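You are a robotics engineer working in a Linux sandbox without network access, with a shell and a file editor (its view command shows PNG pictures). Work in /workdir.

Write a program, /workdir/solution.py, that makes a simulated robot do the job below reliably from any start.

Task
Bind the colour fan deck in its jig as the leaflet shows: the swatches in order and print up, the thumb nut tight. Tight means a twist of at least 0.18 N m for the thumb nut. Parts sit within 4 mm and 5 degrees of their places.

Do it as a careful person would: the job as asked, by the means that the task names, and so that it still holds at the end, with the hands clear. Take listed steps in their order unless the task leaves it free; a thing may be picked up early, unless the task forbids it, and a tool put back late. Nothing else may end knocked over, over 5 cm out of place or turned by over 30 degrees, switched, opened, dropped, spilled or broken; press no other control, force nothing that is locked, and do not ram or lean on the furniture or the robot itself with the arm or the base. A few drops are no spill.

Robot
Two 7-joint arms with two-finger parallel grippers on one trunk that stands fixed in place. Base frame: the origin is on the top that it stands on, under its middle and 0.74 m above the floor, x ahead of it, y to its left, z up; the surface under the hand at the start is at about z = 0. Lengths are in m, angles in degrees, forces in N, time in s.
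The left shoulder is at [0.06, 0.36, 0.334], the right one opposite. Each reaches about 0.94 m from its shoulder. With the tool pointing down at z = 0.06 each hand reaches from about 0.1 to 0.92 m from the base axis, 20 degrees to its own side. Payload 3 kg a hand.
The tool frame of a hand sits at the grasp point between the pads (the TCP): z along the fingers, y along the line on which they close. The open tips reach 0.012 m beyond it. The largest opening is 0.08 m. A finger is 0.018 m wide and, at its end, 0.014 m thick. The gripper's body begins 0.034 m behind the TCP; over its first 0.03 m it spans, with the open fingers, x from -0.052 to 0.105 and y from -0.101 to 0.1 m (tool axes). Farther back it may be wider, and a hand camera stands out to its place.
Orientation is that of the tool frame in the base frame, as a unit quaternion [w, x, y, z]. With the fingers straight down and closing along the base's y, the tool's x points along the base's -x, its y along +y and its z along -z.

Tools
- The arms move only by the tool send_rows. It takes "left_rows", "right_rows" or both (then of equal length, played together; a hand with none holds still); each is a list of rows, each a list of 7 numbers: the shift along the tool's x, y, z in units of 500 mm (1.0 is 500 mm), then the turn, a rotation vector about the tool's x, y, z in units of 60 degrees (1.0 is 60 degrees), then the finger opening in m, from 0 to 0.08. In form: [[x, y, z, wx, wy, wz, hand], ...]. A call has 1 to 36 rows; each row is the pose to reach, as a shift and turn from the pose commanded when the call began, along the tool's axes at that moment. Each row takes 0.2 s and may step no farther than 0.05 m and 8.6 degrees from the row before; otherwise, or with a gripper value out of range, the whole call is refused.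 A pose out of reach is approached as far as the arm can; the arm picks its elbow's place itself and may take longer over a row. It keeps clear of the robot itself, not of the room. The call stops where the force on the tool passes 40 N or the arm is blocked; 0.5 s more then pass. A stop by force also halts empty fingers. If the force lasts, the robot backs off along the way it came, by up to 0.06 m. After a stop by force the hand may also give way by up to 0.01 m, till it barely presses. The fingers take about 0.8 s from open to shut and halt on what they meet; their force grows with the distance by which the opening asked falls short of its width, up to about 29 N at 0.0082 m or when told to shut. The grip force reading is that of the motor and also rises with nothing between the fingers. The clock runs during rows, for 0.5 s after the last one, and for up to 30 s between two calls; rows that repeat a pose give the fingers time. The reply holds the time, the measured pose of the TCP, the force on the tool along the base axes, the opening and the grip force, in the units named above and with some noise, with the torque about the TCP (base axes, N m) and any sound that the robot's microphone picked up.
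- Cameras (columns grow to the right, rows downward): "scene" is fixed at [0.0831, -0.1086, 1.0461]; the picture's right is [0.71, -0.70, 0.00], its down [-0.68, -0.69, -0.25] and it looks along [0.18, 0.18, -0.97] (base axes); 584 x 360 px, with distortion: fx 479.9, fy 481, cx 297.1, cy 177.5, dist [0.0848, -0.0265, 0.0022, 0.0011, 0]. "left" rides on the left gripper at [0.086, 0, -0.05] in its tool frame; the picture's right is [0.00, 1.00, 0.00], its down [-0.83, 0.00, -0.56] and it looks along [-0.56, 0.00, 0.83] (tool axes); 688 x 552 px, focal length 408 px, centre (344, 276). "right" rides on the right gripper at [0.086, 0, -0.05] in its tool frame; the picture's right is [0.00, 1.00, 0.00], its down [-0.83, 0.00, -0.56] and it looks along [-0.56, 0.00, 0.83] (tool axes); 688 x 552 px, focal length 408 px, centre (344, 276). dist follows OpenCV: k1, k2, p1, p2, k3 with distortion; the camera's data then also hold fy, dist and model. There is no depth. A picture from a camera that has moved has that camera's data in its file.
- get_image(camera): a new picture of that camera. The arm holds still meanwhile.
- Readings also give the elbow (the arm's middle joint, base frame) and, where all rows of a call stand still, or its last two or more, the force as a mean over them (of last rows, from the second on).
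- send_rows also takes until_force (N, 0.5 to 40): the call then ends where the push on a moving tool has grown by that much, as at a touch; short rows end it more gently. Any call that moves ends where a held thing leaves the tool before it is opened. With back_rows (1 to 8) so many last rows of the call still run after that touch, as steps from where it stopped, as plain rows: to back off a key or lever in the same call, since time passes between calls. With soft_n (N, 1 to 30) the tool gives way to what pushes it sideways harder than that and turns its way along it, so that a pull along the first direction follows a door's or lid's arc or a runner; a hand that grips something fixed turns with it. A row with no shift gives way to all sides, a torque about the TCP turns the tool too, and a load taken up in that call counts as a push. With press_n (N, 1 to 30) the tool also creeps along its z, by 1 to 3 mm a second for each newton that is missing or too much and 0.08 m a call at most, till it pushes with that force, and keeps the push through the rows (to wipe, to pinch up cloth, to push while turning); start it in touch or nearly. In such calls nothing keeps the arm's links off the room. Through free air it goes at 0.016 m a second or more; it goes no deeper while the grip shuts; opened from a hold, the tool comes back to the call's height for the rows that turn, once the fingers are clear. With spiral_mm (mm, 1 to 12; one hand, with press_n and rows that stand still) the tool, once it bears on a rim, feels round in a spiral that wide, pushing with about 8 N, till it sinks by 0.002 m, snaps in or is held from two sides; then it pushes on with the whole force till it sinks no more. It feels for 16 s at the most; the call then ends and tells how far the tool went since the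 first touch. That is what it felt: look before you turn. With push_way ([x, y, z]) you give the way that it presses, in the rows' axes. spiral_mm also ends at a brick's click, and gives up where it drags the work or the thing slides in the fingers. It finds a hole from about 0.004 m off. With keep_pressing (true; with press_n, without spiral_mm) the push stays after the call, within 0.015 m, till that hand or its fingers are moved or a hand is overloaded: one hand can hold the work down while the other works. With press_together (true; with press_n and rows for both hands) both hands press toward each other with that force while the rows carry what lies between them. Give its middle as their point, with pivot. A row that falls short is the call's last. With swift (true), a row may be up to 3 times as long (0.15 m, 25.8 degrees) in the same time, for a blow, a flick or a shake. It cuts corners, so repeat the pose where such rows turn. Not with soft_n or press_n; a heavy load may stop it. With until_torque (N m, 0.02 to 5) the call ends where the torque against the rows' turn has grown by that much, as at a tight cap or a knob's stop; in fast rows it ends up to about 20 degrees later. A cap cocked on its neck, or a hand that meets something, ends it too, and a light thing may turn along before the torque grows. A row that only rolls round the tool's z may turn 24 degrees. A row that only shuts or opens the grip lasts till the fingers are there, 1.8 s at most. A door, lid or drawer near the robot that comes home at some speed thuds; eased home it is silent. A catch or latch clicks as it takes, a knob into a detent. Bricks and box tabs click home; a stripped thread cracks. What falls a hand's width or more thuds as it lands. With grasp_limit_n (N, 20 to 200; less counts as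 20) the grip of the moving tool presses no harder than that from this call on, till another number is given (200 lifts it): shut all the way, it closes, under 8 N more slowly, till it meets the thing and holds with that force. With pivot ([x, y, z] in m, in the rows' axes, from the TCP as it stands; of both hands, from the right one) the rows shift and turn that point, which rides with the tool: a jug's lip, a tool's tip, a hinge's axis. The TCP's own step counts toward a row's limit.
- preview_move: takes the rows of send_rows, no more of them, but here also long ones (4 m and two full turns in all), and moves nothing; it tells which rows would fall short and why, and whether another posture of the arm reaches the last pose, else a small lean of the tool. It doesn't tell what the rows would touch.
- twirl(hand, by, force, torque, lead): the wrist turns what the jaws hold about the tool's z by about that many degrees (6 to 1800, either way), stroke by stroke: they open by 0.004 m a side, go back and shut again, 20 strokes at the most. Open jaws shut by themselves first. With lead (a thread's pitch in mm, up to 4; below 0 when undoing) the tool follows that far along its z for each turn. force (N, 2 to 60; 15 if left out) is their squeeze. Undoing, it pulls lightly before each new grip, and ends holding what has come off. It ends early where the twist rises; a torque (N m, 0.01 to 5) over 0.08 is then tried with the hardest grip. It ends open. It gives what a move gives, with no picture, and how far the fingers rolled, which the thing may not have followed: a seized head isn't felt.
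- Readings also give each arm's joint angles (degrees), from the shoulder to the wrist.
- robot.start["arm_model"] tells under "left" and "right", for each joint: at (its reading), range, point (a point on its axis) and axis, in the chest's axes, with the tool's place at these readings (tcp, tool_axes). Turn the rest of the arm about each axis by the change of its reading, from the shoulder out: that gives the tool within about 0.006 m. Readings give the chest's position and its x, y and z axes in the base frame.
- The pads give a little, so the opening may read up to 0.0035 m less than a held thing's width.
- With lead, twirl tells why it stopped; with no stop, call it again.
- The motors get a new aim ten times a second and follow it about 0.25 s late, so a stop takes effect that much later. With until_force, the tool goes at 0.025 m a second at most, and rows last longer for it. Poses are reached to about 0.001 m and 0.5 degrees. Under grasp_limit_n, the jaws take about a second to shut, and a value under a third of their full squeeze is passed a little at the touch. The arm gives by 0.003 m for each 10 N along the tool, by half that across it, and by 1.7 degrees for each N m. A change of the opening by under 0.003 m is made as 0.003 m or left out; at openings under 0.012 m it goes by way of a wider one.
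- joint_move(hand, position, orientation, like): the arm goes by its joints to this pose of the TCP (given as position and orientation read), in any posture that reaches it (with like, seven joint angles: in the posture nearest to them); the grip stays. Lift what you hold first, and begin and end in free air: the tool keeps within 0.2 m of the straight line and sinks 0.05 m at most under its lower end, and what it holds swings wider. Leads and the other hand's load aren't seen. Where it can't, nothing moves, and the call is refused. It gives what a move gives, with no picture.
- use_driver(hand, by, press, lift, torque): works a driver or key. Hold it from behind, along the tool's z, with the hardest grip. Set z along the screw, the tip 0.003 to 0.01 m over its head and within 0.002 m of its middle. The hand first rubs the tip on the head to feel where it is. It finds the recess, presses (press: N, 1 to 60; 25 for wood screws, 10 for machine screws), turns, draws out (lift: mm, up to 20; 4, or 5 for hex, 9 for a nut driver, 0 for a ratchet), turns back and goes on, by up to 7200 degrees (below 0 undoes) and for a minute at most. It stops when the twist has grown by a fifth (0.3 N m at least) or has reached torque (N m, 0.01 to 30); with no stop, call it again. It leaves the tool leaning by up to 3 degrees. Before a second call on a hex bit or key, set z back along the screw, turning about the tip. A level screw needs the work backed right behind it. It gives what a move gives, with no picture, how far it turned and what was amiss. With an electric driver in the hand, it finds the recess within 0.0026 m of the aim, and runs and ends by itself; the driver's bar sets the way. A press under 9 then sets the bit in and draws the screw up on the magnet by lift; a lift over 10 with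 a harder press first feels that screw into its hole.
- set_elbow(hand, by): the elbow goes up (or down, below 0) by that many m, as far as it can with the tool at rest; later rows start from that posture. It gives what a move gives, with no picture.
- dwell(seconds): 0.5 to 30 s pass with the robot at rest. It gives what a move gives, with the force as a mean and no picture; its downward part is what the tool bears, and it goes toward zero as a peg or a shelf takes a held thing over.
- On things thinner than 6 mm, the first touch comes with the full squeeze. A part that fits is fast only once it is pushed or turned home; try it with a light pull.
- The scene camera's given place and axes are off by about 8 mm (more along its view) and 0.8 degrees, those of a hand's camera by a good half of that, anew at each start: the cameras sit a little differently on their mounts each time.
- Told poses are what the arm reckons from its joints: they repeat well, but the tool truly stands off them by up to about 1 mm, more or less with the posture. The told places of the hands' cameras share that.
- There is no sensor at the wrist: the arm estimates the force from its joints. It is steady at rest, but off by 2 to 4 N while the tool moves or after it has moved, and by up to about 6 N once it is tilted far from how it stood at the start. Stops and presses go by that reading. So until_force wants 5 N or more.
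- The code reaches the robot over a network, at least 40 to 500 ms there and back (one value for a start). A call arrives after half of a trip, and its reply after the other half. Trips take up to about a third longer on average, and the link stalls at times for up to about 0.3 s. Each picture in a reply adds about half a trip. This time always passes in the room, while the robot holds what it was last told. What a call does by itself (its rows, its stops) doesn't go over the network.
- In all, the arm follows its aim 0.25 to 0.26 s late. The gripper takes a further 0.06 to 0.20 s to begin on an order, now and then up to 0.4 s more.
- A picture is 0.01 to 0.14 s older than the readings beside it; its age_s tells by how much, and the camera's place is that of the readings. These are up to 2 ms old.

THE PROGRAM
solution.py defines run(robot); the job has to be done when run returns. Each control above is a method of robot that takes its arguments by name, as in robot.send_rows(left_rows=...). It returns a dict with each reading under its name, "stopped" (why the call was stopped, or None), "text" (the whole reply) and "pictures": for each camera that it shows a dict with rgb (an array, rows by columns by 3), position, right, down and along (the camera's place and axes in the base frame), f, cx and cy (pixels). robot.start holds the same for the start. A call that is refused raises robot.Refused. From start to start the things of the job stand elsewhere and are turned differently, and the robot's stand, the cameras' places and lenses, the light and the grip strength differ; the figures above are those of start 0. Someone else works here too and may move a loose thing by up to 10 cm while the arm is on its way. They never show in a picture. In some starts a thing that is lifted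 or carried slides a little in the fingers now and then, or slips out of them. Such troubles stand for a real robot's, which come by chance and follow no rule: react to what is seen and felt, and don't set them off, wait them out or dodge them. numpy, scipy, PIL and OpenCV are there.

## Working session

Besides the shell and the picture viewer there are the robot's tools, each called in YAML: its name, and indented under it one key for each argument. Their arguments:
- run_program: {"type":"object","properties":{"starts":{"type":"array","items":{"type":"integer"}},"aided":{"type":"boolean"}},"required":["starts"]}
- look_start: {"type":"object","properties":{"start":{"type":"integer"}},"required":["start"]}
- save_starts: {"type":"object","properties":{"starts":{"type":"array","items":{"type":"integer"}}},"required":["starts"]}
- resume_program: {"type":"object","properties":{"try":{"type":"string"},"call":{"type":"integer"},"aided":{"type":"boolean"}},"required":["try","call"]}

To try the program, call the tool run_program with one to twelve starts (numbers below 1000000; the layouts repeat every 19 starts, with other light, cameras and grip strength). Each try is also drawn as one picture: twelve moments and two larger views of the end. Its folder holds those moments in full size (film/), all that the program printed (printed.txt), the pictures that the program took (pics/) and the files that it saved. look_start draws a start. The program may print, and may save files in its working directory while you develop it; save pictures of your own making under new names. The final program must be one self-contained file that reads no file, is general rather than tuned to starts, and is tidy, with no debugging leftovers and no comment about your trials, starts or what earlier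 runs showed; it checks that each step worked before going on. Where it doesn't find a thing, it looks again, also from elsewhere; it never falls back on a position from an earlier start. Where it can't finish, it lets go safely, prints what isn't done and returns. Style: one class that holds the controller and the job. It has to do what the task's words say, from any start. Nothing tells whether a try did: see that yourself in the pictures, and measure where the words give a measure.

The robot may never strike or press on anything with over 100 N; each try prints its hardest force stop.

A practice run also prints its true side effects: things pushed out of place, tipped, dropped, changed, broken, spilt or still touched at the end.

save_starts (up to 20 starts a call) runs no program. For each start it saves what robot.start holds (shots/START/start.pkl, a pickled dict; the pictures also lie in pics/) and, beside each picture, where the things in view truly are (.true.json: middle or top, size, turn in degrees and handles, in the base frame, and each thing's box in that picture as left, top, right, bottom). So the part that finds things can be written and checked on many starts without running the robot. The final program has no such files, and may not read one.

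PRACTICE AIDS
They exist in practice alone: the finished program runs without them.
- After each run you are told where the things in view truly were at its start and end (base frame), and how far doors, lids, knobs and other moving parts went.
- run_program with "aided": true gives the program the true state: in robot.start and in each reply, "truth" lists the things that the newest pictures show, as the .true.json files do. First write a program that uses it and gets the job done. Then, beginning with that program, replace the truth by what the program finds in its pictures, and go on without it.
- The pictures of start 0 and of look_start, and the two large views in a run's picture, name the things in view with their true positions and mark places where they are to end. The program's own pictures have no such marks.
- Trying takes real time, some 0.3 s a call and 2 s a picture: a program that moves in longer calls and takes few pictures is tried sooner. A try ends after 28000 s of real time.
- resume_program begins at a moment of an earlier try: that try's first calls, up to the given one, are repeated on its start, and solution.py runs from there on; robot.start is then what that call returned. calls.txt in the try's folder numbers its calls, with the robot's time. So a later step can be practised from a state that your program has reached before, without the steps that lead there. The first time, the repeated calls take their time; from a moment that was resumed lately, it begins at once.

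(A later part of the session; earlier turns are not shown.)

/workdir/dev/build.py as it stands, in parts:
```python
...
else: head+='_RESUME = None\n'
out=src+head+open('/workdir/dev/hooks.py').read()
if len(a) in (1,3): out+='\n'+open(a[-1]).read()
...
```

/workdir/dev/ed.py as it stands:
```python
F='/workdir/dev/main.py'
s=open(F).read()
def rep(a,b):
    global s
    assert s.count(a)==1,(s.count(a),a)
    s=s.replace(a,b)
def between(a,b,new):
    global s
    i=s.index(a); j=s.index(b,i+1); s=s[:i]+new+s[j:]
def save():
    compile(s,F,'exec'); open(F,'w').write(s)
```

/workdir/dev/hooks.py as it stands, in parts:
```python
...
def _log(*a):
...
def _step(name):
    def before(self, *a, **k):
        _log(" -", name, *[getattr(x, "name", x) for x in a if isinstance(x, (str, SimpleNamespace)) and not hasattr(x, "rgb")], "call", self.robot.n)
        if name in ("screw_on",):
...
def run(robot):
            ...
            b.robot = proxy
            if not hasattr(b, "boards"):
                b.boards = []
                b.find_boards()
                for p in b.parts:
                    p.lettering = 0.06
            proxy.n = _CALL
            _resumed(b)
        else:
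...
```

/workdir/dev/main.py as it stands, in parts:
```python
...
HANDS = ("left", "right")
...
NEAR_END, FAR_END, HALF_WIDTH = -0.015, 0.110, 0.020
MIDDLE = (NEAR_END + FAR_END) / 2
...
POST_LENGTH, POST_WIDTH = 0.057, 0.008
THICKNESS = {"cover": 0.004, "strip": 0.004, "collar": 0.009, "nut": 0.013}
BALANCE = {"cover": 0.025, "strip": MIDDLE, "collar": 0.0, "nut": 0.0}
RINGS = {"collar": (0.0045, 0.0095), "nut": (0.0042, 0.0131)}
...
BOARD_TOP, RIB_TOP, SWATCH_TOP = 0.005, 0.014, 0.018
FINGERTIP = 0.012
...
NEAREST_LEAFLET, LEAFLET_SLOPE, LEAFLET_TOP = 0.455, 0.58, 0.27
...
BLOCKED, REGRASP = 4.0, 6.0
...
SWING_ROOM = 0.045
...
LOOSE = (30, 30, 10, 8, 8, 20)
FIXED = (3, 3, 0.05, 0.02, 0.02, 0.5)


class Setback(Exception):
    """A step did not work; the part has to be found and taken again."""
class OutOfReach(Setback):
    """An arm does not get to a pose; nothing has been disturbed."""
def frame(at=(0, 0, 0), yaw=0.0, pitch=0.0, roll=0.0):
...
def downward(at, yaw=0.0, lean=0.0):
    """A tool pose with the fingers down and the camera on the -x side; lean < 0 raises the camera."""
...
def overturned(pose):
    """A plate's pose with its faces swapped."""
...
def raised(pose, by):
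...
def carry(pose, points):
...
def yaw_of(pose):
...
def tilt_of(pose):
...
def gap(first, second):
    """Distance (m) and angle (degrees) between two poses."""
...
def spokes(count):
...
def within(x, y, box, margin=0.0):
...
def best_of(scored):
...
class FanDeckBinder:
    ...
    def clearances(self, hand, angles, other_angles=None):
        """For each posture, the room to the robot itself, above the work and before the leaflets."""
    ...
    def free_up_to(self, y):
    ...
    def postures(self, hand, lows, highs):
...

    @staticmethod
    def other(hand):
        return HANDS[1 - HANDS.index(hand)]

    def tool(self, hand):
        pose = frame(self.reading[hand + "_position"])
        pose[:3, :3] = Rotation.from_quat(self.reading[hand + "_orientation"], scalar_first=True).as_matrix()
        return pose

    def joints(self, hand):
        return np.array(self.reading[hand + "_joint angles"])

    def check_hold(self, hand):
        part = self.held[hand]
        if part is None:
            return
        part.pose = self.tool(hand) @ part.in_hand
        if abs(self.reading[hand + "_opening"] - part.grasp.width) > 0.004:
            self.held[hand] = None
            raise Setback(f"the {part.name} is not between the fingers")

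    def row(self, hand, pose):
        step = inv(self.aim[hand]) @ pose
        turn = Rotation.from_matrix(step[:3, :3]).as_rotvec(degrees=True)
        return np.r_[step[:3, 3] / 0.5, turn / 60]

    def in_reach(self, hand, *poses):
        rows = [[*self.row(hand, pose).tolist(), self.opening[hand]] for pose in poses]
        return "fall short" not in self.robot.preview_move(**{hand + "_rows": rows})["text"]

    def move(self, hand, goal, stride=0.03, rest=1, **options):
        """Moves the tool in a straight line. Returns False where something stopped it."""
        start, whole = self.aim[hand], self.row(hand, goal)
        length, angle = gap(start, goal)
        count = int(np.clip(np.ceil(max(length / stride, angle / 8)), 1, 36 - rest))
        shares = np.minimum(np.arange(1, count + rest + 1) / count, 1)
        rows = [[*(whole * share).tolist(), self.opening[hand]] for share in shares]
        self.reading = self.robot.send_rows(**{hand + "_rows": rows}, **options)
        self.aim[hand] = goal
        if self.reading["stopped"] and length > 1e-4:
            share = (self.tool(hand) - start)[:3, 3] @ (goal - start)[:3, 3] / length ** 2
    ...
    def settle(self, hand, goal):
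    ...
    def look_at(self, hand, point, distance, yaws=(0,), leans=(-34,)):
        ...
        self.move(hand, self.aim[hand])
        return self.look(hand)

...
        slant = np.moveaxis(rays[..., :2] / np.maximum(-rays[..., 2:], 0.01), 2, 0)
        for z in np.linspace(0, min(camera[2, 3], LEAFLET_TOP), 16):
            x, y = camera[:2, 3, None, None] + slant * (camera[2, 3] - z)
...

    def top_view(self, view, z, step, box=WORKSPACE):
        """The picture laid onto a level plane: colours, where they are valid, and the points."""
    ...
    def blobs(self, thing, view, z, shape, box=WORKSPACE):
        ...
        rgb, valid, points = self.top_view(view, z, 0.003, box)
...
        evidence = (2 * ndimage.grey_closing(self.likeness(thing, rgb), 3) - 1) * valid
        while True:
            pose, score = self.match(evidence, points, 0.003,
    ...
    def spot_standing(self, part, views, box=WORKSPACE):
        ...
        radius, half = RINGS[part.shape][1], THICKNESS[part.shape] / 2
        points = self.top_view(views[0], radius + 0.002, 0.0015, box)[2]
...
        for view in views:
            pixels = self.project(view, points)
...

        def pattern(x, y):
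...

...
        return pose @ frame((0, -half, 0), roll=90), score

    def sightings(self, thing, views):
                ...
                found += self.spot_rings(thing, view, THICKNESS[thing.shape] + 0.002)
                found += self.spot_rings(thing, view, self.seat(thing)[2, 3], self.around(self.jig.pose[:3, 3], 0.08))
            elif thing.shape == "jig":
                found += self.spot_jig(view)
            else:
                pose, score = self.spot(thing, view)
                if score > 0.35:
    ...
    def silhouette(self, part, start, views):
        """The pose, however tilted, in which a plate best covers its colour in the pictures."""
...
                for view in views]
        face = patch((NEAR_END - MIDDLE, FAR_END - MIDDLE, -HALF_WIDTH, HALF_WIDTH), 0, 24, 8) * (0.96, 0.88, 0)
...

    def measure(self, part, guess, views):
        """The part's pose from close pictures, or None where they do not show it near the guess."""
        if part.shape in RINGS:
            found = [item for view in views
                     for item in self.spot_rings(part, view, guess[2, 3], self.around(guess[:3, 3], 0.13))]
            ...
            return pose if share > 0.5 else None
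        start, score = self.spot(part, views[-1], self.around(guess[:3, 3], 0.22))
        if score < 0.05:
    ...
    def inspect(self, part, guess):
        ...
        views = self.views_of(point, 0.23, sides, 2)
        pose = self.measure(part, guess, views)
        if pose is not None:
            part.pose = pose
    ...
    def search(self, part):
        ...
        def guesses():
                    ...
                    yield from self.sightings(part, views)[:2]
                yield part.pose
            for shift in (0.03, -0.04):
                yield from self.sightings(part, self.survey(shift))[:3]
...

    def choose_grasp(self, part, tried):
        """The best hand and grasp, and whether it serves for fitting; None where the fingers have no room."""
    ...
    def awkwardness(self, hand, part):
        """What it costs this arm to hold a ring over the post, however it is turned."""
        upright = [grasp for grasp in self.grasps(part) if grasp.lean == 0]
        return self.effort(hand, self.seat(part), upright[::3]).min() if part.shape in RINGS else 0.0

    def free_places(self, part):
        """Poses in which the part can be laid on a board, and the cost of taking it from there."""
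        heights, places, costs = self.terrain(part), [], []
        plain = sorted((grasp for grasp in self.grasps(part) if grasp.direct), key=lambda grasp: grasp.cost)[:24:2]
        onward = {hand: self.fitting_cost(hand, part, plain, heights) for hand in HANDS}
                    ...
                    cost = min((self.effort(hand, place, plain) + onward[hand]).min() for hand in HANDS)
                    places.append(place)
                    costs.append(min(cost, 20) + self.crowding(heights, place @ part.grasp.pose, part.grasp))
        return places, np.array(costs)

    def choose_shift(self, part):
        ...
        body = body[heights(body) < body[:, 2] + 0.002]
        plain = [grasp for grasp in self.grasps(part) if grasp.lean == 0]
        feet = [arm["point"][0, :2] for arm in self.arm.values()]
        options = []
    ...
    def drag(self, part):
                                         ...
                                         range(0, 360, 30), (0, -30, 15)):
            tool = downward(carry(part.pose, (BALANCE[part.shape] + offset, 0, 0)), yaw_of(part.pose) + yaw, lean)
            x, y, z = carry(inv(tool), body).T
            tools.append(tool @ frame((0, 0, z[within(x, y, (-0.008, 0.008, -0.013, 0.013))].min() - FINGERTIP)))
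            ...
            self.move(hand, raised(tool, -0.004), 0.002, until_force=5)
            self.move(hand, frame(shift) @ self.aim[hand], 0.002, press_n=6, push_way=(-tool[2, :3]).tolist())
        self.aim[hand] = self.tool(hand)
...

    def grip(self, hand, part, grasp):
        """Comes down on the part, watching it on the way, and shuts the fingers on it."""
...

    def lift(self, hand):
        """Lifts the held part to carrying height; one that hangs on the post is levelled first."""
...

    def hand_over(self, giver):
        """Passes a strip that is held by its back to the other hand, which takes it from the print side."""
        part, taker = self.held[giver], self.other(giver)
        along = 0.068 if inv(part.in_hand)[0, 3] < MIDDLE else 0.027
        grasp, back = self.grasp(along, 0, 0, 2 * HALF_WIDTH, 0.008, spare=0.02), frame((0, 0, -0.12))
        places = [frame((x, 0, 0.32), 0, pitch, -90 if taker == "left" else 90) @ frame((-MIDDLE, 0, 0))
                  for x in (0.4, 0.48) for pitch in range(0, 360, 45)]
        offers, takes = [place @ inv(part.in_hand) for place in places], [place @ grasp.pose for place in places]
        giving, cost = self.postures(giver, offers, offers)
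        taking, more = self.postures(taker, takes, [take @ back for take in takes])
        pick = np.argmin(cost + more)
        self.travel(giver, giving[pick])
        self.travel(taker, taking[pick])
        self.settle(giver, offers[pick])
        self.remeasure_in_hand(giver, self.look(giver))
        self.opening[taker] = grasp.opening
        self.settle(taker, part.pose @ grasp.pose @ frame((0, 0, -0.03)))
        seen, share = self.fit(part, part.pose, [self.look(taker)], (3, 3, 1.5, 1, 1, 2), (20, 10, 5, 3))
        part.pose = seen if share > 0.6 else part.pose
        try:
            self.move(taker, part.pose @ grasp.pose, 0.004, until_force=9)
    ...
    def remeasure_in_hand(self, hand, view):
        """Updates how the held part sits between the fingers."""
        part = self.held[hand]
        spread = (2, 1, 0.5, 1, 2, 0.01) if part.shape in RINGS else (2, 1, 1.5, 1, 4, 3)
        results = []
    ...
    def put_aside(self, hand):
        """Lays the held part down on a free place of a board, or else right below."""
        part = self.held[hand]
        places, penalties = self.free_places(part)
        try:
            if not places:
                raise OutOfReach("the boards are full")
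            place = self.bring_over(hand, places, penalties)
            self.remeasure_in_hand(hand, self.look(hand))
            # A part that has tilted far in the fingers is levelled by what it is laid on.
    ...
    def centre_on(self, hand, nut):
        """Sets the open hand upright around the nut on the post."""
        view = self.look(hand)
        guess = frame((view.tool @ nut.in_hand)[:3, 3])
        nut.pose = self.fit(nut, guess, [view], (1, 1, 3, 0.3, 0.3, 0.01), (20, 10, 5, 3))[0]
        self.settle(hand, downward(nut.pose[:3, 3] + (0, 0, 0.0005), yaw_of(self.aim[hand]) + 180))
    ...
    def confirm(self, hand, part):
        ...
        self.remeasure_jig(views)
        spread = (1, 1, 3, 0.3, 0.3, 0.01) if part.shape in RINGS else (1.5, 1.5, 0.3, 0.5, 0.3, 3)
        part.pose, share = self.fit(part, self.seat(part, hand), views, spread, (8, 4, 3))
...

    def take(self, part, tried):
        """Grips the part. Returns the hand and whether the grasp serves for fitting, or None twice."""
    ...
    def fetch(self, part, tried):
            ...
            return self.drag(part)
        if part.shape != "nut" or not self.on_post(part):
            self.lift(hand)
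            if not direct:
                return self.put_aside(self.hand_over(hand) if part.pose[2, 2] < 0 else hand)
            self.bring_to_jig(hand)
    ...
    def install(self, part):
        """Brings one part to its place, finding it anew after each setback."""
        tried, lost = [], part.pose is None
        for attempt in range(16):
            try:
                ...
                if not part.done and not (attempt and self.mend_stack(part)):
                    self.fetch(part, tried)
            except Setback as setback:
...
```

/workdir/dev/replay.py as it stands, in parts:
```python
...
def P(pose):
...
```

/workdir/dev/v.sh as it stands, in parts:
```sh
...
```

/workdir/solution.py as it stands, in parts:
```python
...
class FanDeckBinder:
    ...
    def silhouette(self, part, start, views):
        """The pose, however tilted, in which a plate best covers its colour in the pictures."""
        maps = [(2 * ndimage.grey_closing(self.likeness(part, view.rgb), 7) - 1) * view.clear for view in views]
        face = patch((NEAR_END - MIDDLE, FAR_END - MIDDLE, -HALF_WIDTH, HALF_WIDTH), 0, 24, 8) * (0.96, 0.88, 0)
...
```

View /tmp/a.png

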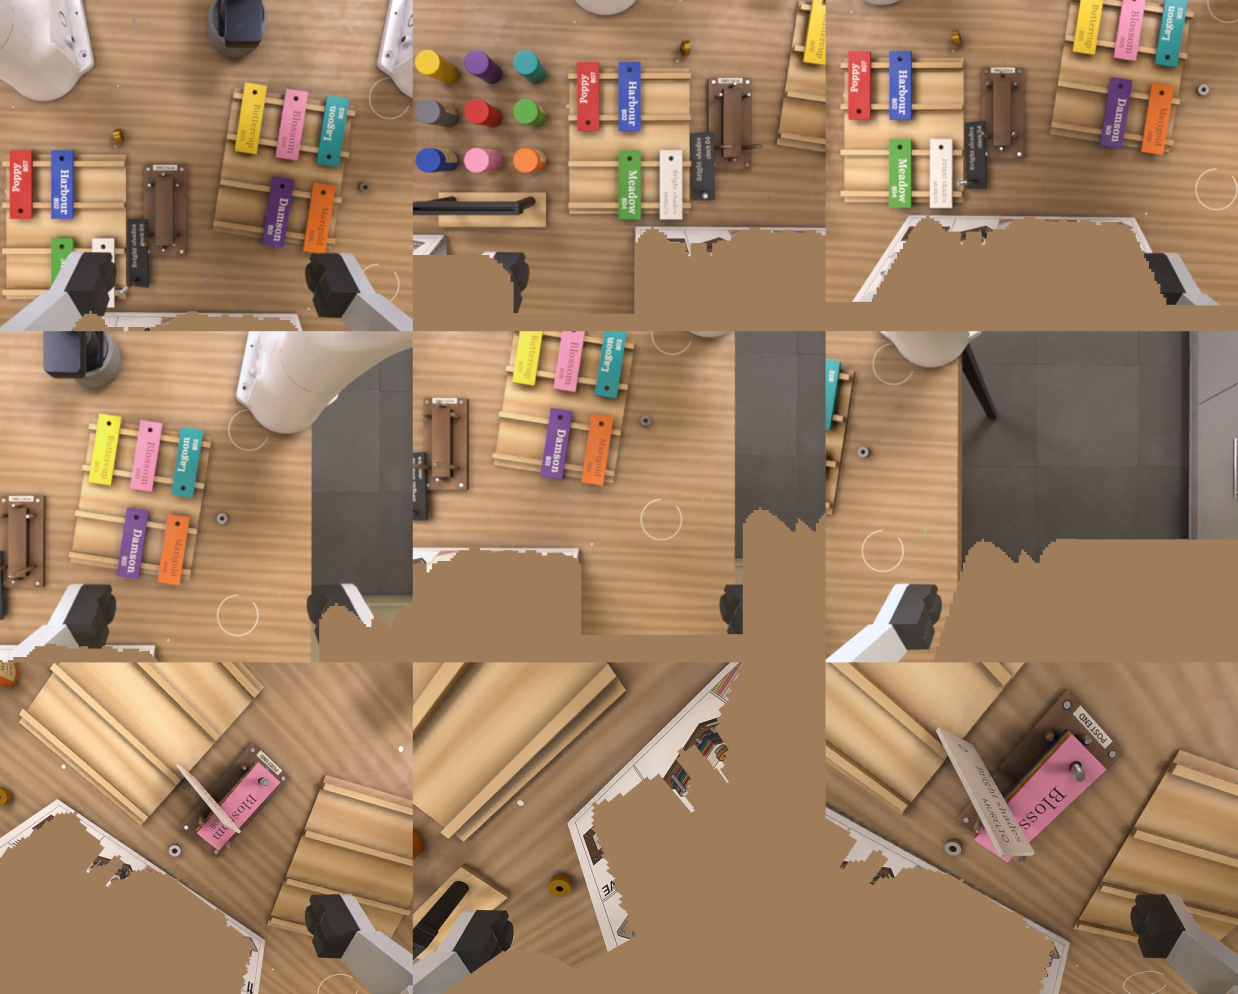

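```bash
cd /workdir/dev; python3 - <<'E'
from ed import *
between('''        view = self.look(hand)
        if self.clutter is not None:''','    def top_view(','''        return self.look(hand)

    def open_table(self, view):
        """The mask of what the picture shows clear of the leaflets, whose paper and drawings look like parts."""
        if self.clutter is None:
            return view.clear
        camera, hidden = self.camera(view), False
        pixels = np.indices(view.clear.shape)[::-1, ::4, ::4].transpose(1, 2, 0) + 1.5
        rays = (pixels - view.centre) / view.focal @ camera[:3, :2].T + camera[:3, 2]
        slant = np.moveaxis(rays[..., :2] / np.maximum(-rays[..., 2:], 0.01), 2, 0)
        for z in np.linspace(0, min(camera[2, 3], LEAFLET_TOP), 16):
            x, y = camera[:2, 3, None, None] + slant * (camera[2, 3] - z)
            hidden |= x > self.free_up_to(y) + LEAFLET_SLOPE * z
        return view.clear * cv2.resize(np.float32(~hidden), view.clear.shape[::-1])

''')
rep('''        evidence = (2 * ndimage.grey_closing(self.likeness(thing, rgb), 3) - 1) * valid
''','''        valid &= self.sample(self.open_table(view), self.project(view, points)) > 0.99
        evidence = (2 * ndimage.grey_closing(self.likeness(thing, rgb), 3) - 1) * valid
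''')
rep('''        maps = [(2 * ndimage.grey_closing(self.likeness(part, view.rgb), 7) - 1) * view.clear for view in views]''',
'''        maps = [(2 * ndimage.grey_closing(self.likeness(part, view.rgb), 7) - 1) * self.open_table(view)
                for view in views]''')
between('''        points = self.top_view(views[0], radius + 0.002''','''        return pose @ frame((0, -half''','''        points = self.top_view(views[0], radius + 0.002, 0.0015, box)[2]
        evidence, allowed = 1, self.terrain(part)(points) < SWATCH_TOP
        for view in views:
            pixels = self.project(view, points)
            evidence *= self.likeness(part, self.sample(cv2.GaussianBlur(view.rgb, (0, 0), 1), pixels))
            allowed &= ndimage.minimum_filter(self.sample(self.open_table(view), pixels), 13) > 0.99

        def pattern(x, y):
            block, far = within(x, y, (-radius, radius, -half, half)), np.hypot(x, y) / radius
            zones = ((block, 1), ((far < 1.4) & ~block, -0.3), (abs(far - 1.8) < 0.4, -3.7))
            return sum(weight * zone / zone.sum() for zone, weight in zones)

        pose, score = self.match(5 * evidence, points, 0.0015, pattern, 2.2 * radius, range(0, 180, 15), allowed)
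''')
save()
E
python3 - <<'E'
from replay import *
import time
for r,ns,i in (('029_start3',(145,149,154),11),('029_start5',(103,109,114),10),('029_start12',(103,110,115),10),('029_start12',(150,154,157),11)):
    b,_=get(r,ns[-1]); V=views(r,*ns); p=b.parts[i]
    t=time.time()
    print(r,p.name,b.T[p.name]['centre'],b.T[p.name]['yaw'],b.T[p.name]['tilt'],[(P(a),round(float(s),2)) for a,s in (b.spot_standing(p,V[:1]),b.spot_standing(p,V[1:]))],time.time()-t)
for r in ('029_start3','029_start5','029_start8','029_start12'):
    ns=numbers(r)[-6:]; b,_=get(r,ns[-1]); V=views(r,*ns)
    for p in b.parts[10:]:
        print(r,p.name,b.T[p.name]['centre'],b.T[p.name]['tilt'],[((a[:2,3]*1000).round().tolist(),round(float(s),2)) for a,s in (b.spot_standing(p,[v]) for v in V)])
# rings on the post
for r,ns in (('028_start9',(963,966)),('028_start9',(1027,1030)),('028_start10',(1734,1737))):
    b,_=get(r,ns[-1]); V=views(r,*ns)
    for p in b.parts[10:]:
        for dz in (0,0.004,0.008,0.012):
            pose,s=b.fit(p,raised(b.seat(p),dz),V,(1,1,3,.3,.3,.01),(6,4,3)); 
            like=np.mean([b.likeness(p,b.colours(v,pose,spokes(24)*sum(RINGS[p.shape])/2)).mean() for v in V])
            print(r,ns,p.name,dz,P(pose),round(s,2),round(like,2))
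b,_=get('028_start10',847); V=views('028_start10',829,844,847); p=b.parts[9]
print([P(x) for x in b.sightings(p,V[:1])], b.T[p.name])
print(b.spot(p,V[2])[1], P(b.measure(p,frame((.34,-.2,.02)),V[1:])))
print(b.measure(p,frame((.51,-.23,.02)),views('028_start10',835,838)))
E
```

```text
029_start3 thumb nut [0.199, -0.215, 0.013] -169.0 90 [('[199.0 -221.0 15.1 | 0.0 0.0 90.0]', 0.85), ('[200.7 -219.3 15.1 | 15.0 0.0 90.0]', 0.89)] 0.6694691181182861
029_start5 spacer collar [0.223, 0.294, 0.009] 111.0 90 [('[228.8 295.2 11.5 | 105.0 0.0 90.0]', 0.67), ('[228.8 293.7 11.5 | 105.0 0.0 90.0]', 0.62)] 0.5104072093963623
029_start12 spacer collar [0.192, 0.304, 0.054] -143.0 80 [('[216.4 294.7 11.5 | 120.0 0.0 90.0]', 0.77), ('[212.5 292.5 11.5 | 90.0 0.0 90.0]', 0.65)] 0.5586540699005127
029_start12 thumb nut [0.404, -0.336, 0.012] -112.0 0 [('[266.5 344.5 15.1 | 0.0 0.0 90.0]', 0.89), ('[298.3 -321.2 15.1 | 75.0 0.0 90.0]', 0.08)] 0.4998908042907715
029_start3 spacer collar [0.291, 0.239, 0.005] 180 [([486.0, -202.0], 0.54), ([329.0, -651.0], 0.49), ([294.0, 233.0], 0.78), ([294.0, 235.0], 0.84), ([363.0, -167.0], 0.83), ([297.0, 244.0], 0.81)]
029_start3 thumb nut [0.199, -0.215, 0.013] 90 [([201.0, -219.0], 0.9), ([199.0, -223.0], 0.93), ([202.0, -221.0], 0.93), ([310.0, -119.0], 0.1), ([306.0, -119.0], 0.09), ([157.0, 195.0], 0.01)]
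029_start5 spacer collar [0.223, 0.294, 0.009] 90 [([228.0, 292.0], 0.71), ([331.0, -648.0], 0.37), ([228.0, 292.0], 0.67), ([226.0, 299.0], 0.63), ([225.0, 297.0], 0.79), ([225.0, 292.0], 0.82)]
029_start5 thumb nut [0.376, 0.207, 0.008] 176 [([375.0, 193.0], 0.82), ([357.0, -153.0], 0.08), ([384.0, 202.0], 0.83), ([375.0, 203.0], 0.89), ([378.0, 202.0], 0.89), ([383.0, 216.0], 0.86)]
029_start8 spacer collar [0.248, -0.034, 0.01] 180 [([252.0, -32.0], 0.81), ([251.0, -31.0], 0.75), ([252.0, -31.0], 0.62), ([252.0, -35.0], 0.76), ([248.0, -38.0], 0.74), ([379.0, 544.0], 0.25)]
029_start8 thumb nut [0.329, -0.238, 0.007] 180 [([328.0, -226.0], 0.06), ([339.0, -240.0], 0.89), ([337.0, -239.0], 0.86), ([304.0, -156.0], 0.03), ([300.0, -163.0], 0.07), ([289.0, 314.0], 0.0)]
029_start12 spacer collar [0.192, 0.304, 0.054] 80 [([262.0, -90.0], 0.53), ([173.0, -134.0], 0.42), ([264.0, -90.0], 0.46), ([217.0, 296.0], 0.7), ([219.0, 288.0], 0.64), ([216.0, 295.0], 0.75)]
029_start12 thumb nut [0.404, -0.336, 0.012] 0 [([403.0, -420.0], 0.21), ([309.0, -104.0], 0.14), ([174.0, 182.0], 0.21), ([275.0, 348.0], 0.86), ([279.0, 346.0], 0.86), ([278.0, 355.0], 0.85)]
028_start9 (963, 966) spacer collar 0 [286.3 -129.8 66.8 | -0.6 0.0 -0.0] 0.3 0.97
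028_start9 (963, 966) spacer collar 0.004 [286.0 -129.7 67.3 | -0.6 0.0 -0.0] 0.25 0.98
028_start9 (963, 966) spacer collar 0.008 [285.6 -130.3 71.5 | -0.6 -0.0 0.0] 0.25 0.94
028_start9 (963, 966) spacer collar 0.012 [285.4 -129.9 84.1 | -0.6 -0.0 -0.0] 0.25 0.99
028_start9 (963, 966) thumb nut 0 [286.5 -130.9 77.1 | -0.6 -0.0 -0.0] 0.39 0.0
028_start9 (963, 966) thumb nut 0.004 [286.4 -130.0 79.7 | -0.6 -0.0 -0.0] 0.31 0.0
028_start9 (963, 966) thumb nut 0.008 [286.1 -131.3 87.5 | -0.6 0.0 0.0] 0.11 0.0
028_start9 (963, 966) thumb nut 0.012 [287.2 -129.0 92.1 | -0.6 0.0 0.0] 0.09 0.0
028_start9 (1027, 1030) spacer collar 0 [286.5 -130.2 67.1 | -0.3 -0.0 0.0] 0.62 1.0
028_start9 (1027, 1030) spacer collar 0.004 [286.6 -130.2 67.3 | -0.3 -0.0 -0.0] 0.59 1.0
028_start9 (1027, 1030) spacer collar 0.008 [285.7 -129.3 70.5 | -0.3 -0.0 -0.0] 0.52 1.0
028_start9 (1027, 1030) spacer collar 0.012 [284.2 -128.3 79.5 | -0.3 -0.0 -0.0] 0.25 0.99
028_start9 (1027, 1030) thumb nut 0 [286.4 -130.7 78.3 | -0.3 0.0 -0.0] 0.41 0.0
028_start9 (1027, 1030) thumb nut 0.004 [286.5 -132.1 80.5 | -0.3 0.0 -0.0] 0.23 0.0
028_start9 (1027, 1030) thumb nut 0.008 [285.1 -129.1 93.0 | -0.3 -0.0 0.0] 0.13 0.0
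028_start9 (1027, 1030) thumb nut 0.012 [287.1 -131.6 93.6 | -0.3 -0.0 0.0] 0.14 0.0
028_start10 (1734, 1737) spacer collar 0 [288.2 -131.1 59.6 | -0.0 0.0 -0.0] 0.3 0.31
028_start10 (1734, 1737) spacer collar 0.004 [286.6 -131.7 73.9 | -0.0 -0.0 -0.0] 0.22 0.22
028_start10 (1734, 1737) spacer collar 0.008 [288.6 -130.9 76.2 | -0.0 0.0 -0.0] 0.28 0.24
028_start10 (1734, 1737) spacer collar 0.012 [289.5 -129.9 79.2 | -0.0 -0.0 -0.0] 0.23 0.23
028_start10 (1734, 1737) thumb nut 0 [288.6 -130.0 75.4 | -0.0 0.0 0.0] 0.3 0.0
028_start10 (1734, 1737) thumb nut 0.004 [288.2 -131.7 79.7 | -0.0 0.0 0.0] 0.26 0.0
028_start10 (1734, 1737) thumb nut 0.008 [288.3 -129.9 87.3 | -0.0 -0.0 -0.0] 0.07 0.0
028_start10 (1734, 1737) thumb nut 0.012 [288.8 -130.9 91.1 | -0.0 -0.0 0.0] 0.11 0.02
[] {'name': 'front cover', 'centre': [0.349, -0.173, 0.059], 'size': [0.04, 0.125, 0.004], 'yaw': -91.0, 'tilt': 88, 'foot_top_z': [0.0, 0.117]}
0.7149287 [345.4 -206.4 25.2 | 85.3 -45.2 -87.2]
None
```

```bash
cd /workdir/dev; python3 - <<'E'
from ed import *
rep('''self.around(self.jig.pose[:3, 3], 0.08))
''','''self.around(self.jig.pose[:3, 3], 0.08))
                pose, score = self.spot_standing(thing, [view])
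                if score > 0.55:
                    found.append((pose, score / 3))
''')
between('    def measure(self, part, guess, views):','        start, score = self.spot(part, views[-1]','''    def measure_ring(self, part, guess, views):
        """A ring's pose from close pictures: lying near the guess, on the post, or on its rim; else None."""
        found = [item for view in views
                 for item in self.spot_rings(part, view, guess[2, 3], self.around(guess[:3, 3], 0.13))]
        if found:
            start = max(found, key=lambda item: item[1] - 5 * gap(item[0], guess)[0])[0]
            pose, share = self.fit(part, start, views, (10, 10, 6, 2, 2, 0.1), (8, 6, 4, 3))
            if share > 0.5:
                return pose
        pose, share = best_of(self.fit(part, raised(self.seat(part), height), views, ON_POST, (6, 4, 3))
                              for height in (0, 0.004, 0.008))
        if share > 0.45 and any(self.likeness(part, self.colours(view, pose, spokes(24) * 0.008)).sum() > 12
                                for view in views):
            return pose
        pose, score = self.spot_standing(part, views, self.around(guess[:3, 3], 0.07))
        return pose if score > 0.55 else None

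    def measure_plate(self, part, guess, views):
        """A plate's pose from close pictures, or None where they do not show it near the guess."""
''')
rep('FIXED = (3, 3, 0.05, 0.02, 0.02, 0.5)\n','FIXED = (3, 3, 0.05, 0.02, 0.02, 0.5)\nON_POST = (1, 1, 3, 0.3, 0.3, 0.01)\n')
rep('self.fit(nut, guess, [view], (1, 1, 3, 0.3, 0.3, 0.01), (20','self.fit(nut, guess, [view], ON_POST, (20')
rep('spread = (1, 1, 3, 0.3, 0.3, 0.01) if','spread = ON_POST if')
rep('''        pose = self.measure(part, guess, views)
''','''        pose = (self.measure_ring if part.shape in RINGS else self.measure_plate)(part, guess, views)
''')
rep('''                yield part.pose
''','''                yield self.resting(part, part.pose, self.terrain(part))
''')
between('''    @staticmethod
    def grasp(along''','''    @staticmethod
    @cache
    def surface''','''    @staticmethod
    def grasp(along, yaw, lean, width, depth, cost=0.0, direct=False, face=np.eye(4), spare=0.008, skew=0):
        """A way to hold a part, the fingertips so deep below a face; with a direct one it can be fitted.

        With a skew the hand comes down rolled by that angle, and the jaws turn the part square as they shut.
        """
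        tip = FINGERTIP * np.cos(np.radians(lean)) + 0.007 * abs(np.sin(np.radians(lean)))
        return SimpleNamespace(pose=face @ downward((along, 0, tip - depth), yaw, lean) @ frame(roll=skew), skew=skew,
                               width=width, depth=depth, opening=width + spare, cost=cost, direct=direct)

    def grasps(self, part):
        """The ways to take a part from its top side."""
        thickness = THICKNESS[part.shape]
        if part.shape in RINGS:
            return [self.grasp(0, yaw, lean, 2 * RINGS[part.shape][1], thickness - 0.0015, abs(lean) / 8, lean > -30)
                    for yaw in range(0, 360, 15) for lean in (0, 10, -18, -33)]
        by_edges = product((-0.004, 0.01, 0.027, 0.034, 0.042, 0.051, 0.06, 0.068, 0.085, 0.1), (0, 180),
                           (0, -10, -20, -35, 10, 20), (thickness + 0.003, thickness - 0.0006))
        grasps = [self.grasp(along, yaw, lean, 2 * HALF_WIDTH, depth,
                             abs(along - 0.042) / 0.02 + (abs(lean) / 12 if depth > thickness else 1.5 + abs(lean) / 5),
                             yaw == 0 and -30 < lean < 15 and 0.02 < along < 0.07)
                  for along, yaw, lean, depth in by_edges
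                  if part.shape == "strip" or (along > 0.055 and (lean >= 0 if yaw else lean <= 0))]
        if part.shape == "cover":
            grasps += [self.post_grasp(yaw, lean) for yaw in range(0, 360, 30) for lean in (0, 20, -20, -40)]
        return grasps

    def post_grasp(self, yaw, lean):
        return self.grasp(0, yaw, lean, POST_WIDTH, 0.019, abs(lean) / 15 + 0.3 * abs(np.sin(np.radians(yaw))), True,
                          frame((0, 0, POST_LENGTH)), 0.022)

    def righting_grasps(self, part):
        """The ways to take a plate that lies on its print or stands on edge, so that the other hand can take over."""
        grasps = [grasp for grasp in self.grasps(part) if grasp.width > POST_WIDTH]
        for grasp in grasps:
            grasp.pose, grasp.direct = overturned(np.eye(4)) @ grasp.pose, False
        thickness = THICKNESS[part.shape]
        for end, side, (camera, lean), skew in product((1,) if part.shape == "cover" else (1, -1), (1, -1),
                                                       ((1, 0), (1, 20), (1, 40), (-1, -35)), (0, 18, -18)):
            edge = frame((0, side * HALF_WIDTH, -thickness / 2), roll=-90 * side)
            grasps.append(self.grasp(MIDDLE + end * 0.054, 90 + 90 * end * camera, lean, thickness, 0.018,
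                                     2 + abs(lean) / 30 + abs(skew) / 15, False, edge, 0.022, skew))
        return grasps

''')
between('''    def choose_grasp(self, part, tried):''','''            if part.shape in RINGS:
                onward''','''    def choose_grasp(self, part):
        """The best hand and grasp, and whether it serves for fitting; None where the fingers have no room."""
        heights, grasps, options = self.terrain(part), self.grasps(part), []
        if part.shape not in RINGS:
            grasps += self.righting_grasps(part)
        grasps = [grasp for grasp in grasps if tilt_of(part.pose @ grasp.pose) > 125]
        for grasp in grasps:
            grasp.crowding = self.crowding(heights, part.pose @ grasp.pose, grasp)
        grasps = [grasp for grasp in grasps if grasp.crowding < BLOCKED]
        for hand in HANDS if grasps else ():
            cost = self.effort(hand, part.pose, grasps) + [grasp.cost + grasp.crowding for grasp in grasps]
            for tool in [tool for used, tool in part.tried if used == hand]:
                steps = np.array([inv(tool) @ part.pose @ grasp.pose for grasp in grasps])
                alike = (norm(steps[:, :3, 3], axis=1) < 0.012) & (steps[:, 2, 2] > 0.96)
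                cost += alike * (1 + 2 * (steps[:, 0, 0] > 0.95))
''')
rep('''        upright = [grasp for grasp in self.grasps(part) if grasp.lean == 0]
''','''        upright = [grasp for grasp in self.grasps(part) if tilt_of(grasp.pose) > 179]
''')
rep('''        plain = [grasp for grasp in self.grasps(part) if grasp.lean == 0]
''','''        plain = [grasp for grasp in self.grasps(part) if tilt_of(grasp.pose) > 179]
''')
rep('''        """Poses in which the part can be laid on a board, and the cost of taking it from there."""
        heights, places, costs = self.terrain(part), [], []
''','''        """Poses, with costs, in which the held part can be laid down: on a board, or else where it was."""
        heights = self.terrain(part)
        places = [] if self.on_post(part, part.taken_from) else [(part.taken_from, 35)]
''')
rep('''                    places.append(place)
                    costs.append(min(cost, 20) + self.crowding(heights, place @ part.grasp.pose, part.grasp))
        return places, np.array(costs)
''','''                    places.append((place, min(cost, 20)))
        crowding = [self.crowding(heights, place @ part.grasp.pose, part.grasp) for place, _ in places]
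        return [(place, cost + more) for (place, cost), more in zip(places, crowding) if more < 3 * BLOCKED]
''')
rep('''        """Lays the held part down on a free place of a board, or else right below."""
        part = self.held[hand]
        places, penalties = self.free_places(part)
        try:
            if not places:
                raise OutOfReach("the boards are full")
            place = self.bring_over(hand, places, penalties)
''','''        """Lays the held part down on a free place, or else right below."""
        part = self.held[hand]
        places = self.free_places(part)
        try:
            if not places:
                raise OutOfReach("there is no free place")
            place = self.bring_over(hand, *zip(*places))
''')
rep('''            tool = downward(carry(part.pose, (BALANCE[part.shape] + offset, 0, 0)), yaw_of(part.pose) + yaw, lean)
''','''            tool = downward(carry(part.pose, (BALANCE[part.shape] + offset, 0, -THICKNESS[part.shape] / 2)),
                            yaw_of(part.pose) + yaw, lean)
''')
rep('''0.002, press_n=6, push_way=(-tool[2, :3]).tolist())''','''0.002, press_n=6, push_way=(-tool[2, :3]).tolist(),
                      until_force=18)''')
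between('    def grip(self, hand, part, grasp):','    def lift(self','''    def come_down(self, hand, part, grasp, clearance=0.0):
        """Lowers the open fingers round the part, to that far short of the grasp."""
        goal = part.pose @ grasp.pose @ frame((0, 0, -clearance))
        if not clearance:
            self.settle(hand, goal @ frame((0, 0, -grasp.depth - 0.007)))
        if not self.move(hand, goal, 0.005, until_force=8):
            if gap(goal, self.tool(hand))[0] > min(grasp.depth / 2, 0.004):
                raise Setback(f"something is in the way beside the {part.name}")
            self.move(hand, raised(self.aim[hand], 0.0005))

    def watch(self, part, views, expected):
        """Updates the part's pose from the pictures taken on the way down to it."""
        spread = {"strip": (5, 5, 3, 1.5, 1.5, 3), "cover": (3, 3, 0.2, 0.1, 0.1, 2)}.get(
            part.shape, (5, 5, 2, 0.5, 0.5, 0.01))
        pose, share = self.fit(part, part.pose, views[-1:], spread, (20, 10, 5, 3))
        if len(views) > 1:
            together, agreeing = self.fit(part, part.pose, views, spread, (10, 5, 3))
            pose = together if agreeing > 0.8 * share else pose
        if share < 0.45 or gap(pose, expected)[0] > 0.008 or gap(pose, expected)[1] > 8:
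            raise Setback(f"the {part.name} is no longer where it was")
        if len(views) == 1 and part.shape == "strip" and not self.print_on_top(part, pose, views):
            raise Setback(f"the {part.name} lies the other way up")
        part.pose = pose

    def grip(self, hand, part, grasp):
        """Comes down on the part, watching it unless it is seen edge on, and shuts the fingers on it."""
        self.opening[hand] = grasp.opening
        self.move(hand, self.aim[hand], rest=2)
        views, part.taken_from = [], part.pose
        for clearance in (grasp.depth + 0.012, 0.0, None):
            if not self.by_faces(grasp):
                views.append(self.look(hand))
                self.watch(part, views, part.taken_from)
            if clearance is not None:
                self.come_down(hand, part, grasp, clearance)
        if gap(part.pose @ grasp.pose, self.tool(hand))[0] > 0.005:
            raise Setback(f"the {part.name} has shifted under the hand")
        self.shut_on(hand, part, grasp)

    @staticmethod
    def by_faces(grasp):
        return grasp.width == THICKNESS["strip"]

    def shut_on(self, hand, part, grasp):
        in_hand = frame(roll=grasp.skew) @ inv(self.tool(hand)) @ part.pose
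        self.set_fingers(hand, 0.0)
        if not self.holds(hand, grasp):
            self.set_fingers(hand, grasp.opening)
            raise Setback(f"the fingers have missed the {part.name}")
        self.held[hand], part.in_hand, part.grasp = part, in_hand, grasp

''')
rep('''    def check_hold(self, hand):''','''    def holds(self, hand, grasp):
        return abs(self.reading[hand + "_opening"] - grasp.width) < min(0.004, 0.8 * grasp.width)

    def check_hold(self, hand):''')
rep('''        if abs(self.reading[hand + "_opening"] - part.grasp.width) > 0.004:''','''        if not self.holds(hand, part.grasp):''')
between('    def hand_over(self, giver):','        self.opening[taker] = grasp.opening','''    def hand_over(self, giver):
        """Passes a plate to the other hand, which takes it from the print side."""
        part, taker = self.held[giver], self.other(giver)
        end = np.sign(MIDDLE - inv(part.in_hand)[0, 3])
        grasp = self.post_grasp(0, 15) if part.shape == "cover" else self.grasp(
            MIDDLE + end * 0.02, 90 + 90 * end, 10 * self.by_faces(part.grasp), 2 * HALF_WIDTH, 0.008, spare=0.02)
        places = [frame((x, y, 0.32), 0, pitch, -90 if taker == "left" else 90) @ frame((-MIDDLE, 0, 0))
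                  for x, y, pitch in product((0.4, 0.48), (0, -0.1, 0.1), range(0, 360, 45))]
        offers, takes = [place @ inv(part.in_hand) for place in places], [place @ grasp.pose for place in places]
        back = frame((0, 0, -0.12))
        giving, cost = self.postures(giver, offers, offers)
        taking, more = self.postures(taker, takes, [take @ back for take in takes])
        room = np.array([self.clearances(taker, angles[None], beside)[0, 0] for angles, beside in zip(taking, giving)])
        pick = np.argmin(cost + more + 100 * np.maximum(SWING_ROOM - room, 0))
        self.park(taker, giving[pick])
        self.travel(giver, giving[pick])
        self.travel(taker, taking[pick])
        self.settle(giver, offers[pick])
        self.remeasure_in_hand(giver, self.look(giver))
''')
rep('''        """Updates how the held part sits between the fingers."""
        part = self.held[hand]
''','''        """Updates how the held part sits between the fingers. Returns whether the picture shows that."""
        part = self.held[hand]
        if self.by_faces(part.grasp):
            return False
''')
between('    def take(self, part, tried):','        if part.shape != "nut" or not self.on_post(part):','''    def take(self, part):
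        """Grips the part. Returns the hand and whether the grasp serves for fitting, or None twice."""
        for _ in range(8):
            choice = self.choose_grasp(part)
            if choice is None:
                break
            hand, grasp, direct = choice
            part.tried.append((hand, part.pose @ grasp.pose))
            with suppress(OutOfReach):
                self.go_above(hand, [part.pose @ grasp.pose], [self.over(part.pose, grasp.pose)])
                part.misses += 1
                self.grip(hand, part, grasp)
                part.tried, part.misses = [], 0
                return hand, direct
        return None, None

    def fetch(self, part):
        """Takes the part and fits it, or else brings it to where it can be taken better."""
        hand, direct = self.take(part) if part.misses < 2 or self.on_post(part) else (None, None)
        if hand is None:
            part.tried, part.misses = [], 0
            return self.drag(part)
''')
rep('self.hand_over(hand) if part.pose[2, 2] < 0 else hand)','self.hand_over(hand) if tilt_of(part.grasp.pose) < 120 else hand)')
rep('''        tried, lost = [], part.pose is None
        for attempt in range(16):''','''        lost = part.pose is None
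        for attempt in range(20):''')
rep('self.fetch(part, tried)','self.fetch(part)')
save()
E
python3 - <<'E'
s=open('/workdir/dev/hooks.py').read()
a=s.index('            if not hasattr(b, "boards"):'); b=s.index('            proxy.n = _CALL')
s=s[:a]+'''            for p in b.parts:
                if not hasattr(p, "misses"):
                    p.taken_from, p.tried, p.misses = None, [], 0
'''+s[b:]
s=s.replace('''if isinstance(x, (str, SimpleNamespace)) and not hasattr(x, "rgb")]''','''if isinstance(x, str) or hasattr(x, "name")]''')
open('/workdir/dev/hooks.py','w').write(s)
s=open('/workdir/dev/replay.py').read()
s=s.replace("; b.T=T\n","; b.T=T\n    for p in b.parts:\n        if not hasattr(p,'misses'): p.taken_from, p.tried, p.misses = None, [], 0\n")
open('/workdir/dev/replay.py','w').write(s)
E
python3 - <<'E'
from replay import *
import time
for r,n,i in (('028_start1',152,0),('028_start1',236,0),('028_start2',112,0),('028_start10',847,9)):
    ns=[k for k in numbers(r) if k<=n][-2:]
    b,_=get(r,n); p=b.parts[i]; t=time.time()
    p.pose=b.measure_plate(p,frame(b.T[p.name]['centre']),views(r,*ns))
    o=b.choose_grasp(p); print(r,P(p.pose),o and (o[0],P(o[1].pose),P(p.pose@o[1].pose),o[1].crowding,o[1].skew,o[2]),time.time()-t)
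E
```

```text
028_start1 [213.5 -149.8 34.7 | -0.8 0.1 123.4] ('left', '[101.5 14.0 -2.0 | -0.0 -0.0 72.0]', '[315.0 -157.2 47.3 | -0.8 0.1 -164.6]', np.float64(1.231459360670912), -18, np.False_) 1.5977253913879395
028_start1 [205.1 -162.3 34.5 | 9.2 0.0 123.5] ('left', '[101.5 14.0 -2.0 | -0.0 -0.0 72.0]', '[306.2 -152.0 47.2 | 9.2 0.0 -164.5]', np.float64(0.0), -18, np.False_) 0.5722658634185791
028_start2 [289.9 362.1 36.7 | -25.7 10.0 -116.3] None 1.0191569328308105
028_start10 [345.4 -206.4 25.2 | 85.3 -45.2 -87.2] ('left', '[101.5 -14.0 -2.0 | 0.0 0.0 -90.0]', '[353.2 -145.2 107.1 | 85.3 -45.2 -177.2]', np.float64(0.0), 0, np.False_) 1.8257989883422852
```

```bash
cd /workdir/dev; python3 - <<'E'
from replay import *
r,n,i='028_start2',112,0
b,_=get(r,n); p=b.parts[i]
p.pose=b.measure_plate(p,frame(b.T[p.name]['centre']),views(r,*[k for k in numbers(r) if k<=n][-2:]))
h=b.terrain(p)
for g in b.righting_grasps(p):
    t=p.pose@g.pose
    if tilt_of(t)>125:
        print(P(g.pose),P(t),g.skew,[round(1000*(h(carry(t,q))-carry(t,q)[:,2]).max(),1) for q,_ in b.hand_shell(g.width,g.opening)])
E
./v.sh 028_start2 2 1 $(python3 -c "
from replay import *
print(*[k for k in numbers('028_start2') if k<=112][-2:])")
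```

```text
[101.5 -14.0 -2.0 | 0.0 0.0 -90.0] [383.9 321.6 32.3 | -25.7 10.0 153.7] 0 [np.float64(6.4), np.float64(55.8), np.float64(56.8)]
[101.5 -14.0 -2.0 | 0.0 0.0 -72.0] [383.9 321.6 32.3 | -25.7 10.0 171.7] 18 [np.float64(3.4), np.float64(48.7), np.float64(47.9)]
[101.5 -14.0 -2.0 | 0.0 0.0 -108.0] [383.9 321.6 32.3 | -25.7 10.0 135.7] -18 [np.float64(20.8), np.float64(39.6), np.float64(61.2)]
[101.5 -15.7 -2.0 | 20.0 0.0 -90.0] [384.5 322.2 33.8 | -35.6 27.7 150.5] 0 [np.float64(10.2), np.float64(53.0), np.float64(54.1)]
[101.5 -15.7 -2.0 | 20.0 0.0 -72.0] [384.5 322.2 33.8 | -35.6 27.7 168.5] 18 [np.float64(7.3), np.float64(44.4), np.float64(43.9)]
[101.5 -15.7 -2.0 | 20.0 0.0 -108.0] [384.5 322.2 33.8 | -35.6 27.7 132.5] -18 [np.float64(24.9), np.float64(55.1), np.float64(58.3)]
[101.5 -15.7 -2.0 | 40.0 0.0 -72.0] [384.5 322.2 33.8 | -49.3 44.4 160.3] 18 [np.float64(42.6), np.float64(42.0), np.float64(41.2)]
[101.5 -15.8 -2.0 | -145.0 0.0 90.0] [384.5 322.2 34.0 | 134.8 -40.4 -145.0] 0 [np.float64(5.0), np.float64(52.9), np.float64(52.4)]
[101.5 -15.8 -2.0 | -145.0 0.0 72.0] [384.5 322.2 34.0 | 134.8 -40.4 -163.0] -18 [np.float64(-14.0), np.float64(42.5), np.float64(41.7)]
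```

View /tmp/a.png

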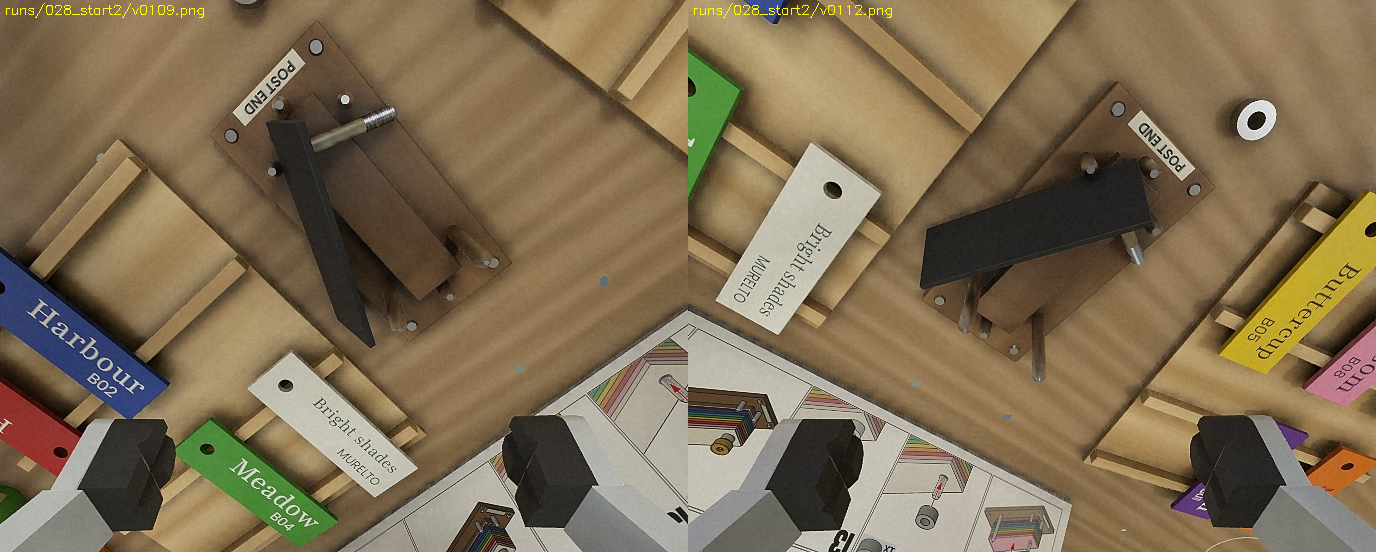

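```bash
cd /workdir/dev; python3 - <<'E'
from ed import *
between('''        for end, side, (camera, lean), skew in product(''','''        return grasps

    @staticmethod
    @cache
    def surface''','''        by_faces = product((0.018, 0.077, 0.101) if part.shape == "cover" else (-0.006, 0.018, 0.077, 0.101),
                           (1, -1), ((1, 0), (1, 20), (1, 40), (-1, -35)), (0, 18, -18))
        for along, side, (camera_out, lean), skew in by_faces:
            edge = frame((0, side * HALF_WIDTH, -thickness / 2), roll=-90 * side)
            grasps.append(self.grasp(along, 90 + 90 * camera_out * np.sign(along - MIDDLE), lean, thickness, 0.018,
                                     2 + abs(lean) / 30 + abs(skew) / 15, False, edge, 0.022, skew))
''')
between('''        end = np.sign(MIDDLE - inv(part.in_hand)[0, 3])''','''        places = [frame((x, y, 0.32)''','''        # Hands that meet at right angles need more room than those that face each other.
        apart, lean = (0.07, 10) if self.by_faces(part.grasp) else (0.019, 0)
        along = next(at for at in (0.068, 0.027, 0.1, -0.005) if abs(at - inv(part.in_hand)[0, 3]) > apart)
        grasp = self.grasp(along, 180 * (along > MIDDLE), lean, 2 * HALF_WIDTH, 0.008, spare=0.02)
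        if part.shape == "cover" and along < MIDDLE:
            grasp = self.post_grasp(0, lean)
''')
save()
E
python3 - <<'E'
from replay import *
import time
for r,n,i in (('028_start1',152,0),('028_start1',236,0),('028_start2',112,0),('028_start10',847,9)):
    ns=[k for k in numbers(r) if k<=n][-2:]
    b,_=get(r,n); p=b.parts[i]; t=time.time()
    p.pose=b.measure_plate(p,frame(b.T[p.name]['centre']),views(r,*ns))
    o=b.choose_grasp(p); print(r,P(p.pose),o and (o[0],P(o[1].pose),P(p.pose@o[1].pose),o[1].crowding,o[1].skew,o[2]),time.time()-t)
E
cat > x_one.py <<'E'
print = lambda *a: _log(*a)
def _resumed(b):
    part = next(p for p in b.parts if not p.done)
    b.free_hands()
    b.search(part)
    b.install(part)
E
./build.py 028_start2 $(ls ../runs/028_start2 | grep state | tail -1 | tr -dc 0-9 | sed 's/^0*//') x_one.py; ls ../runs/028_start2 | grep state
```

```text
028_start1 [213.5 -149.8 34.7 | -0.8 0.1 123.4] ('left', '[18.0 14.0 -2.0 | 180.0 0.0 -90.0]', '[231.5 -156.0 47.4 | 179.2 -0.1 146.6]', np.float64(0.0), 0, np.False_) 1.4678373336791992
028_start1 [205.1 -162.3 34.5 | 9.2 0.0 123.5] ('left', '[18.0 14.0 -2.0 | 180.0 0.0 -90.0]', '[223.8 -165.4 47.3 | -170.8 -0.0 146.5]', np.float64(0.0), 0, np.False_) 0.7927520275115967
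028_start2 [289.9 362.1 36.7 | -25.7 10.0 -116.3] ('right', '[18.0 -14.0 -2.0 | 180.0 0.0 72.0]', '[309.8 357.3 46.8 | 154.3 -10.0 -171.7]', np.float64(0.0), -18, np.False_) 1.4076862335205078
028_start10 [345.4 -206.4 25.2 | 85.3 -45.2 -87.2] ('left', '[77.0 -14.0 -2.0 | 0.0 0.0 -90.0]', '[351.8 -162.4 89.7 | 85.3 -45.2 -177.2]', np.float64(0.0), 0, np.False_) 2.2259552478790283
state0068.bin
state0102.bin
```

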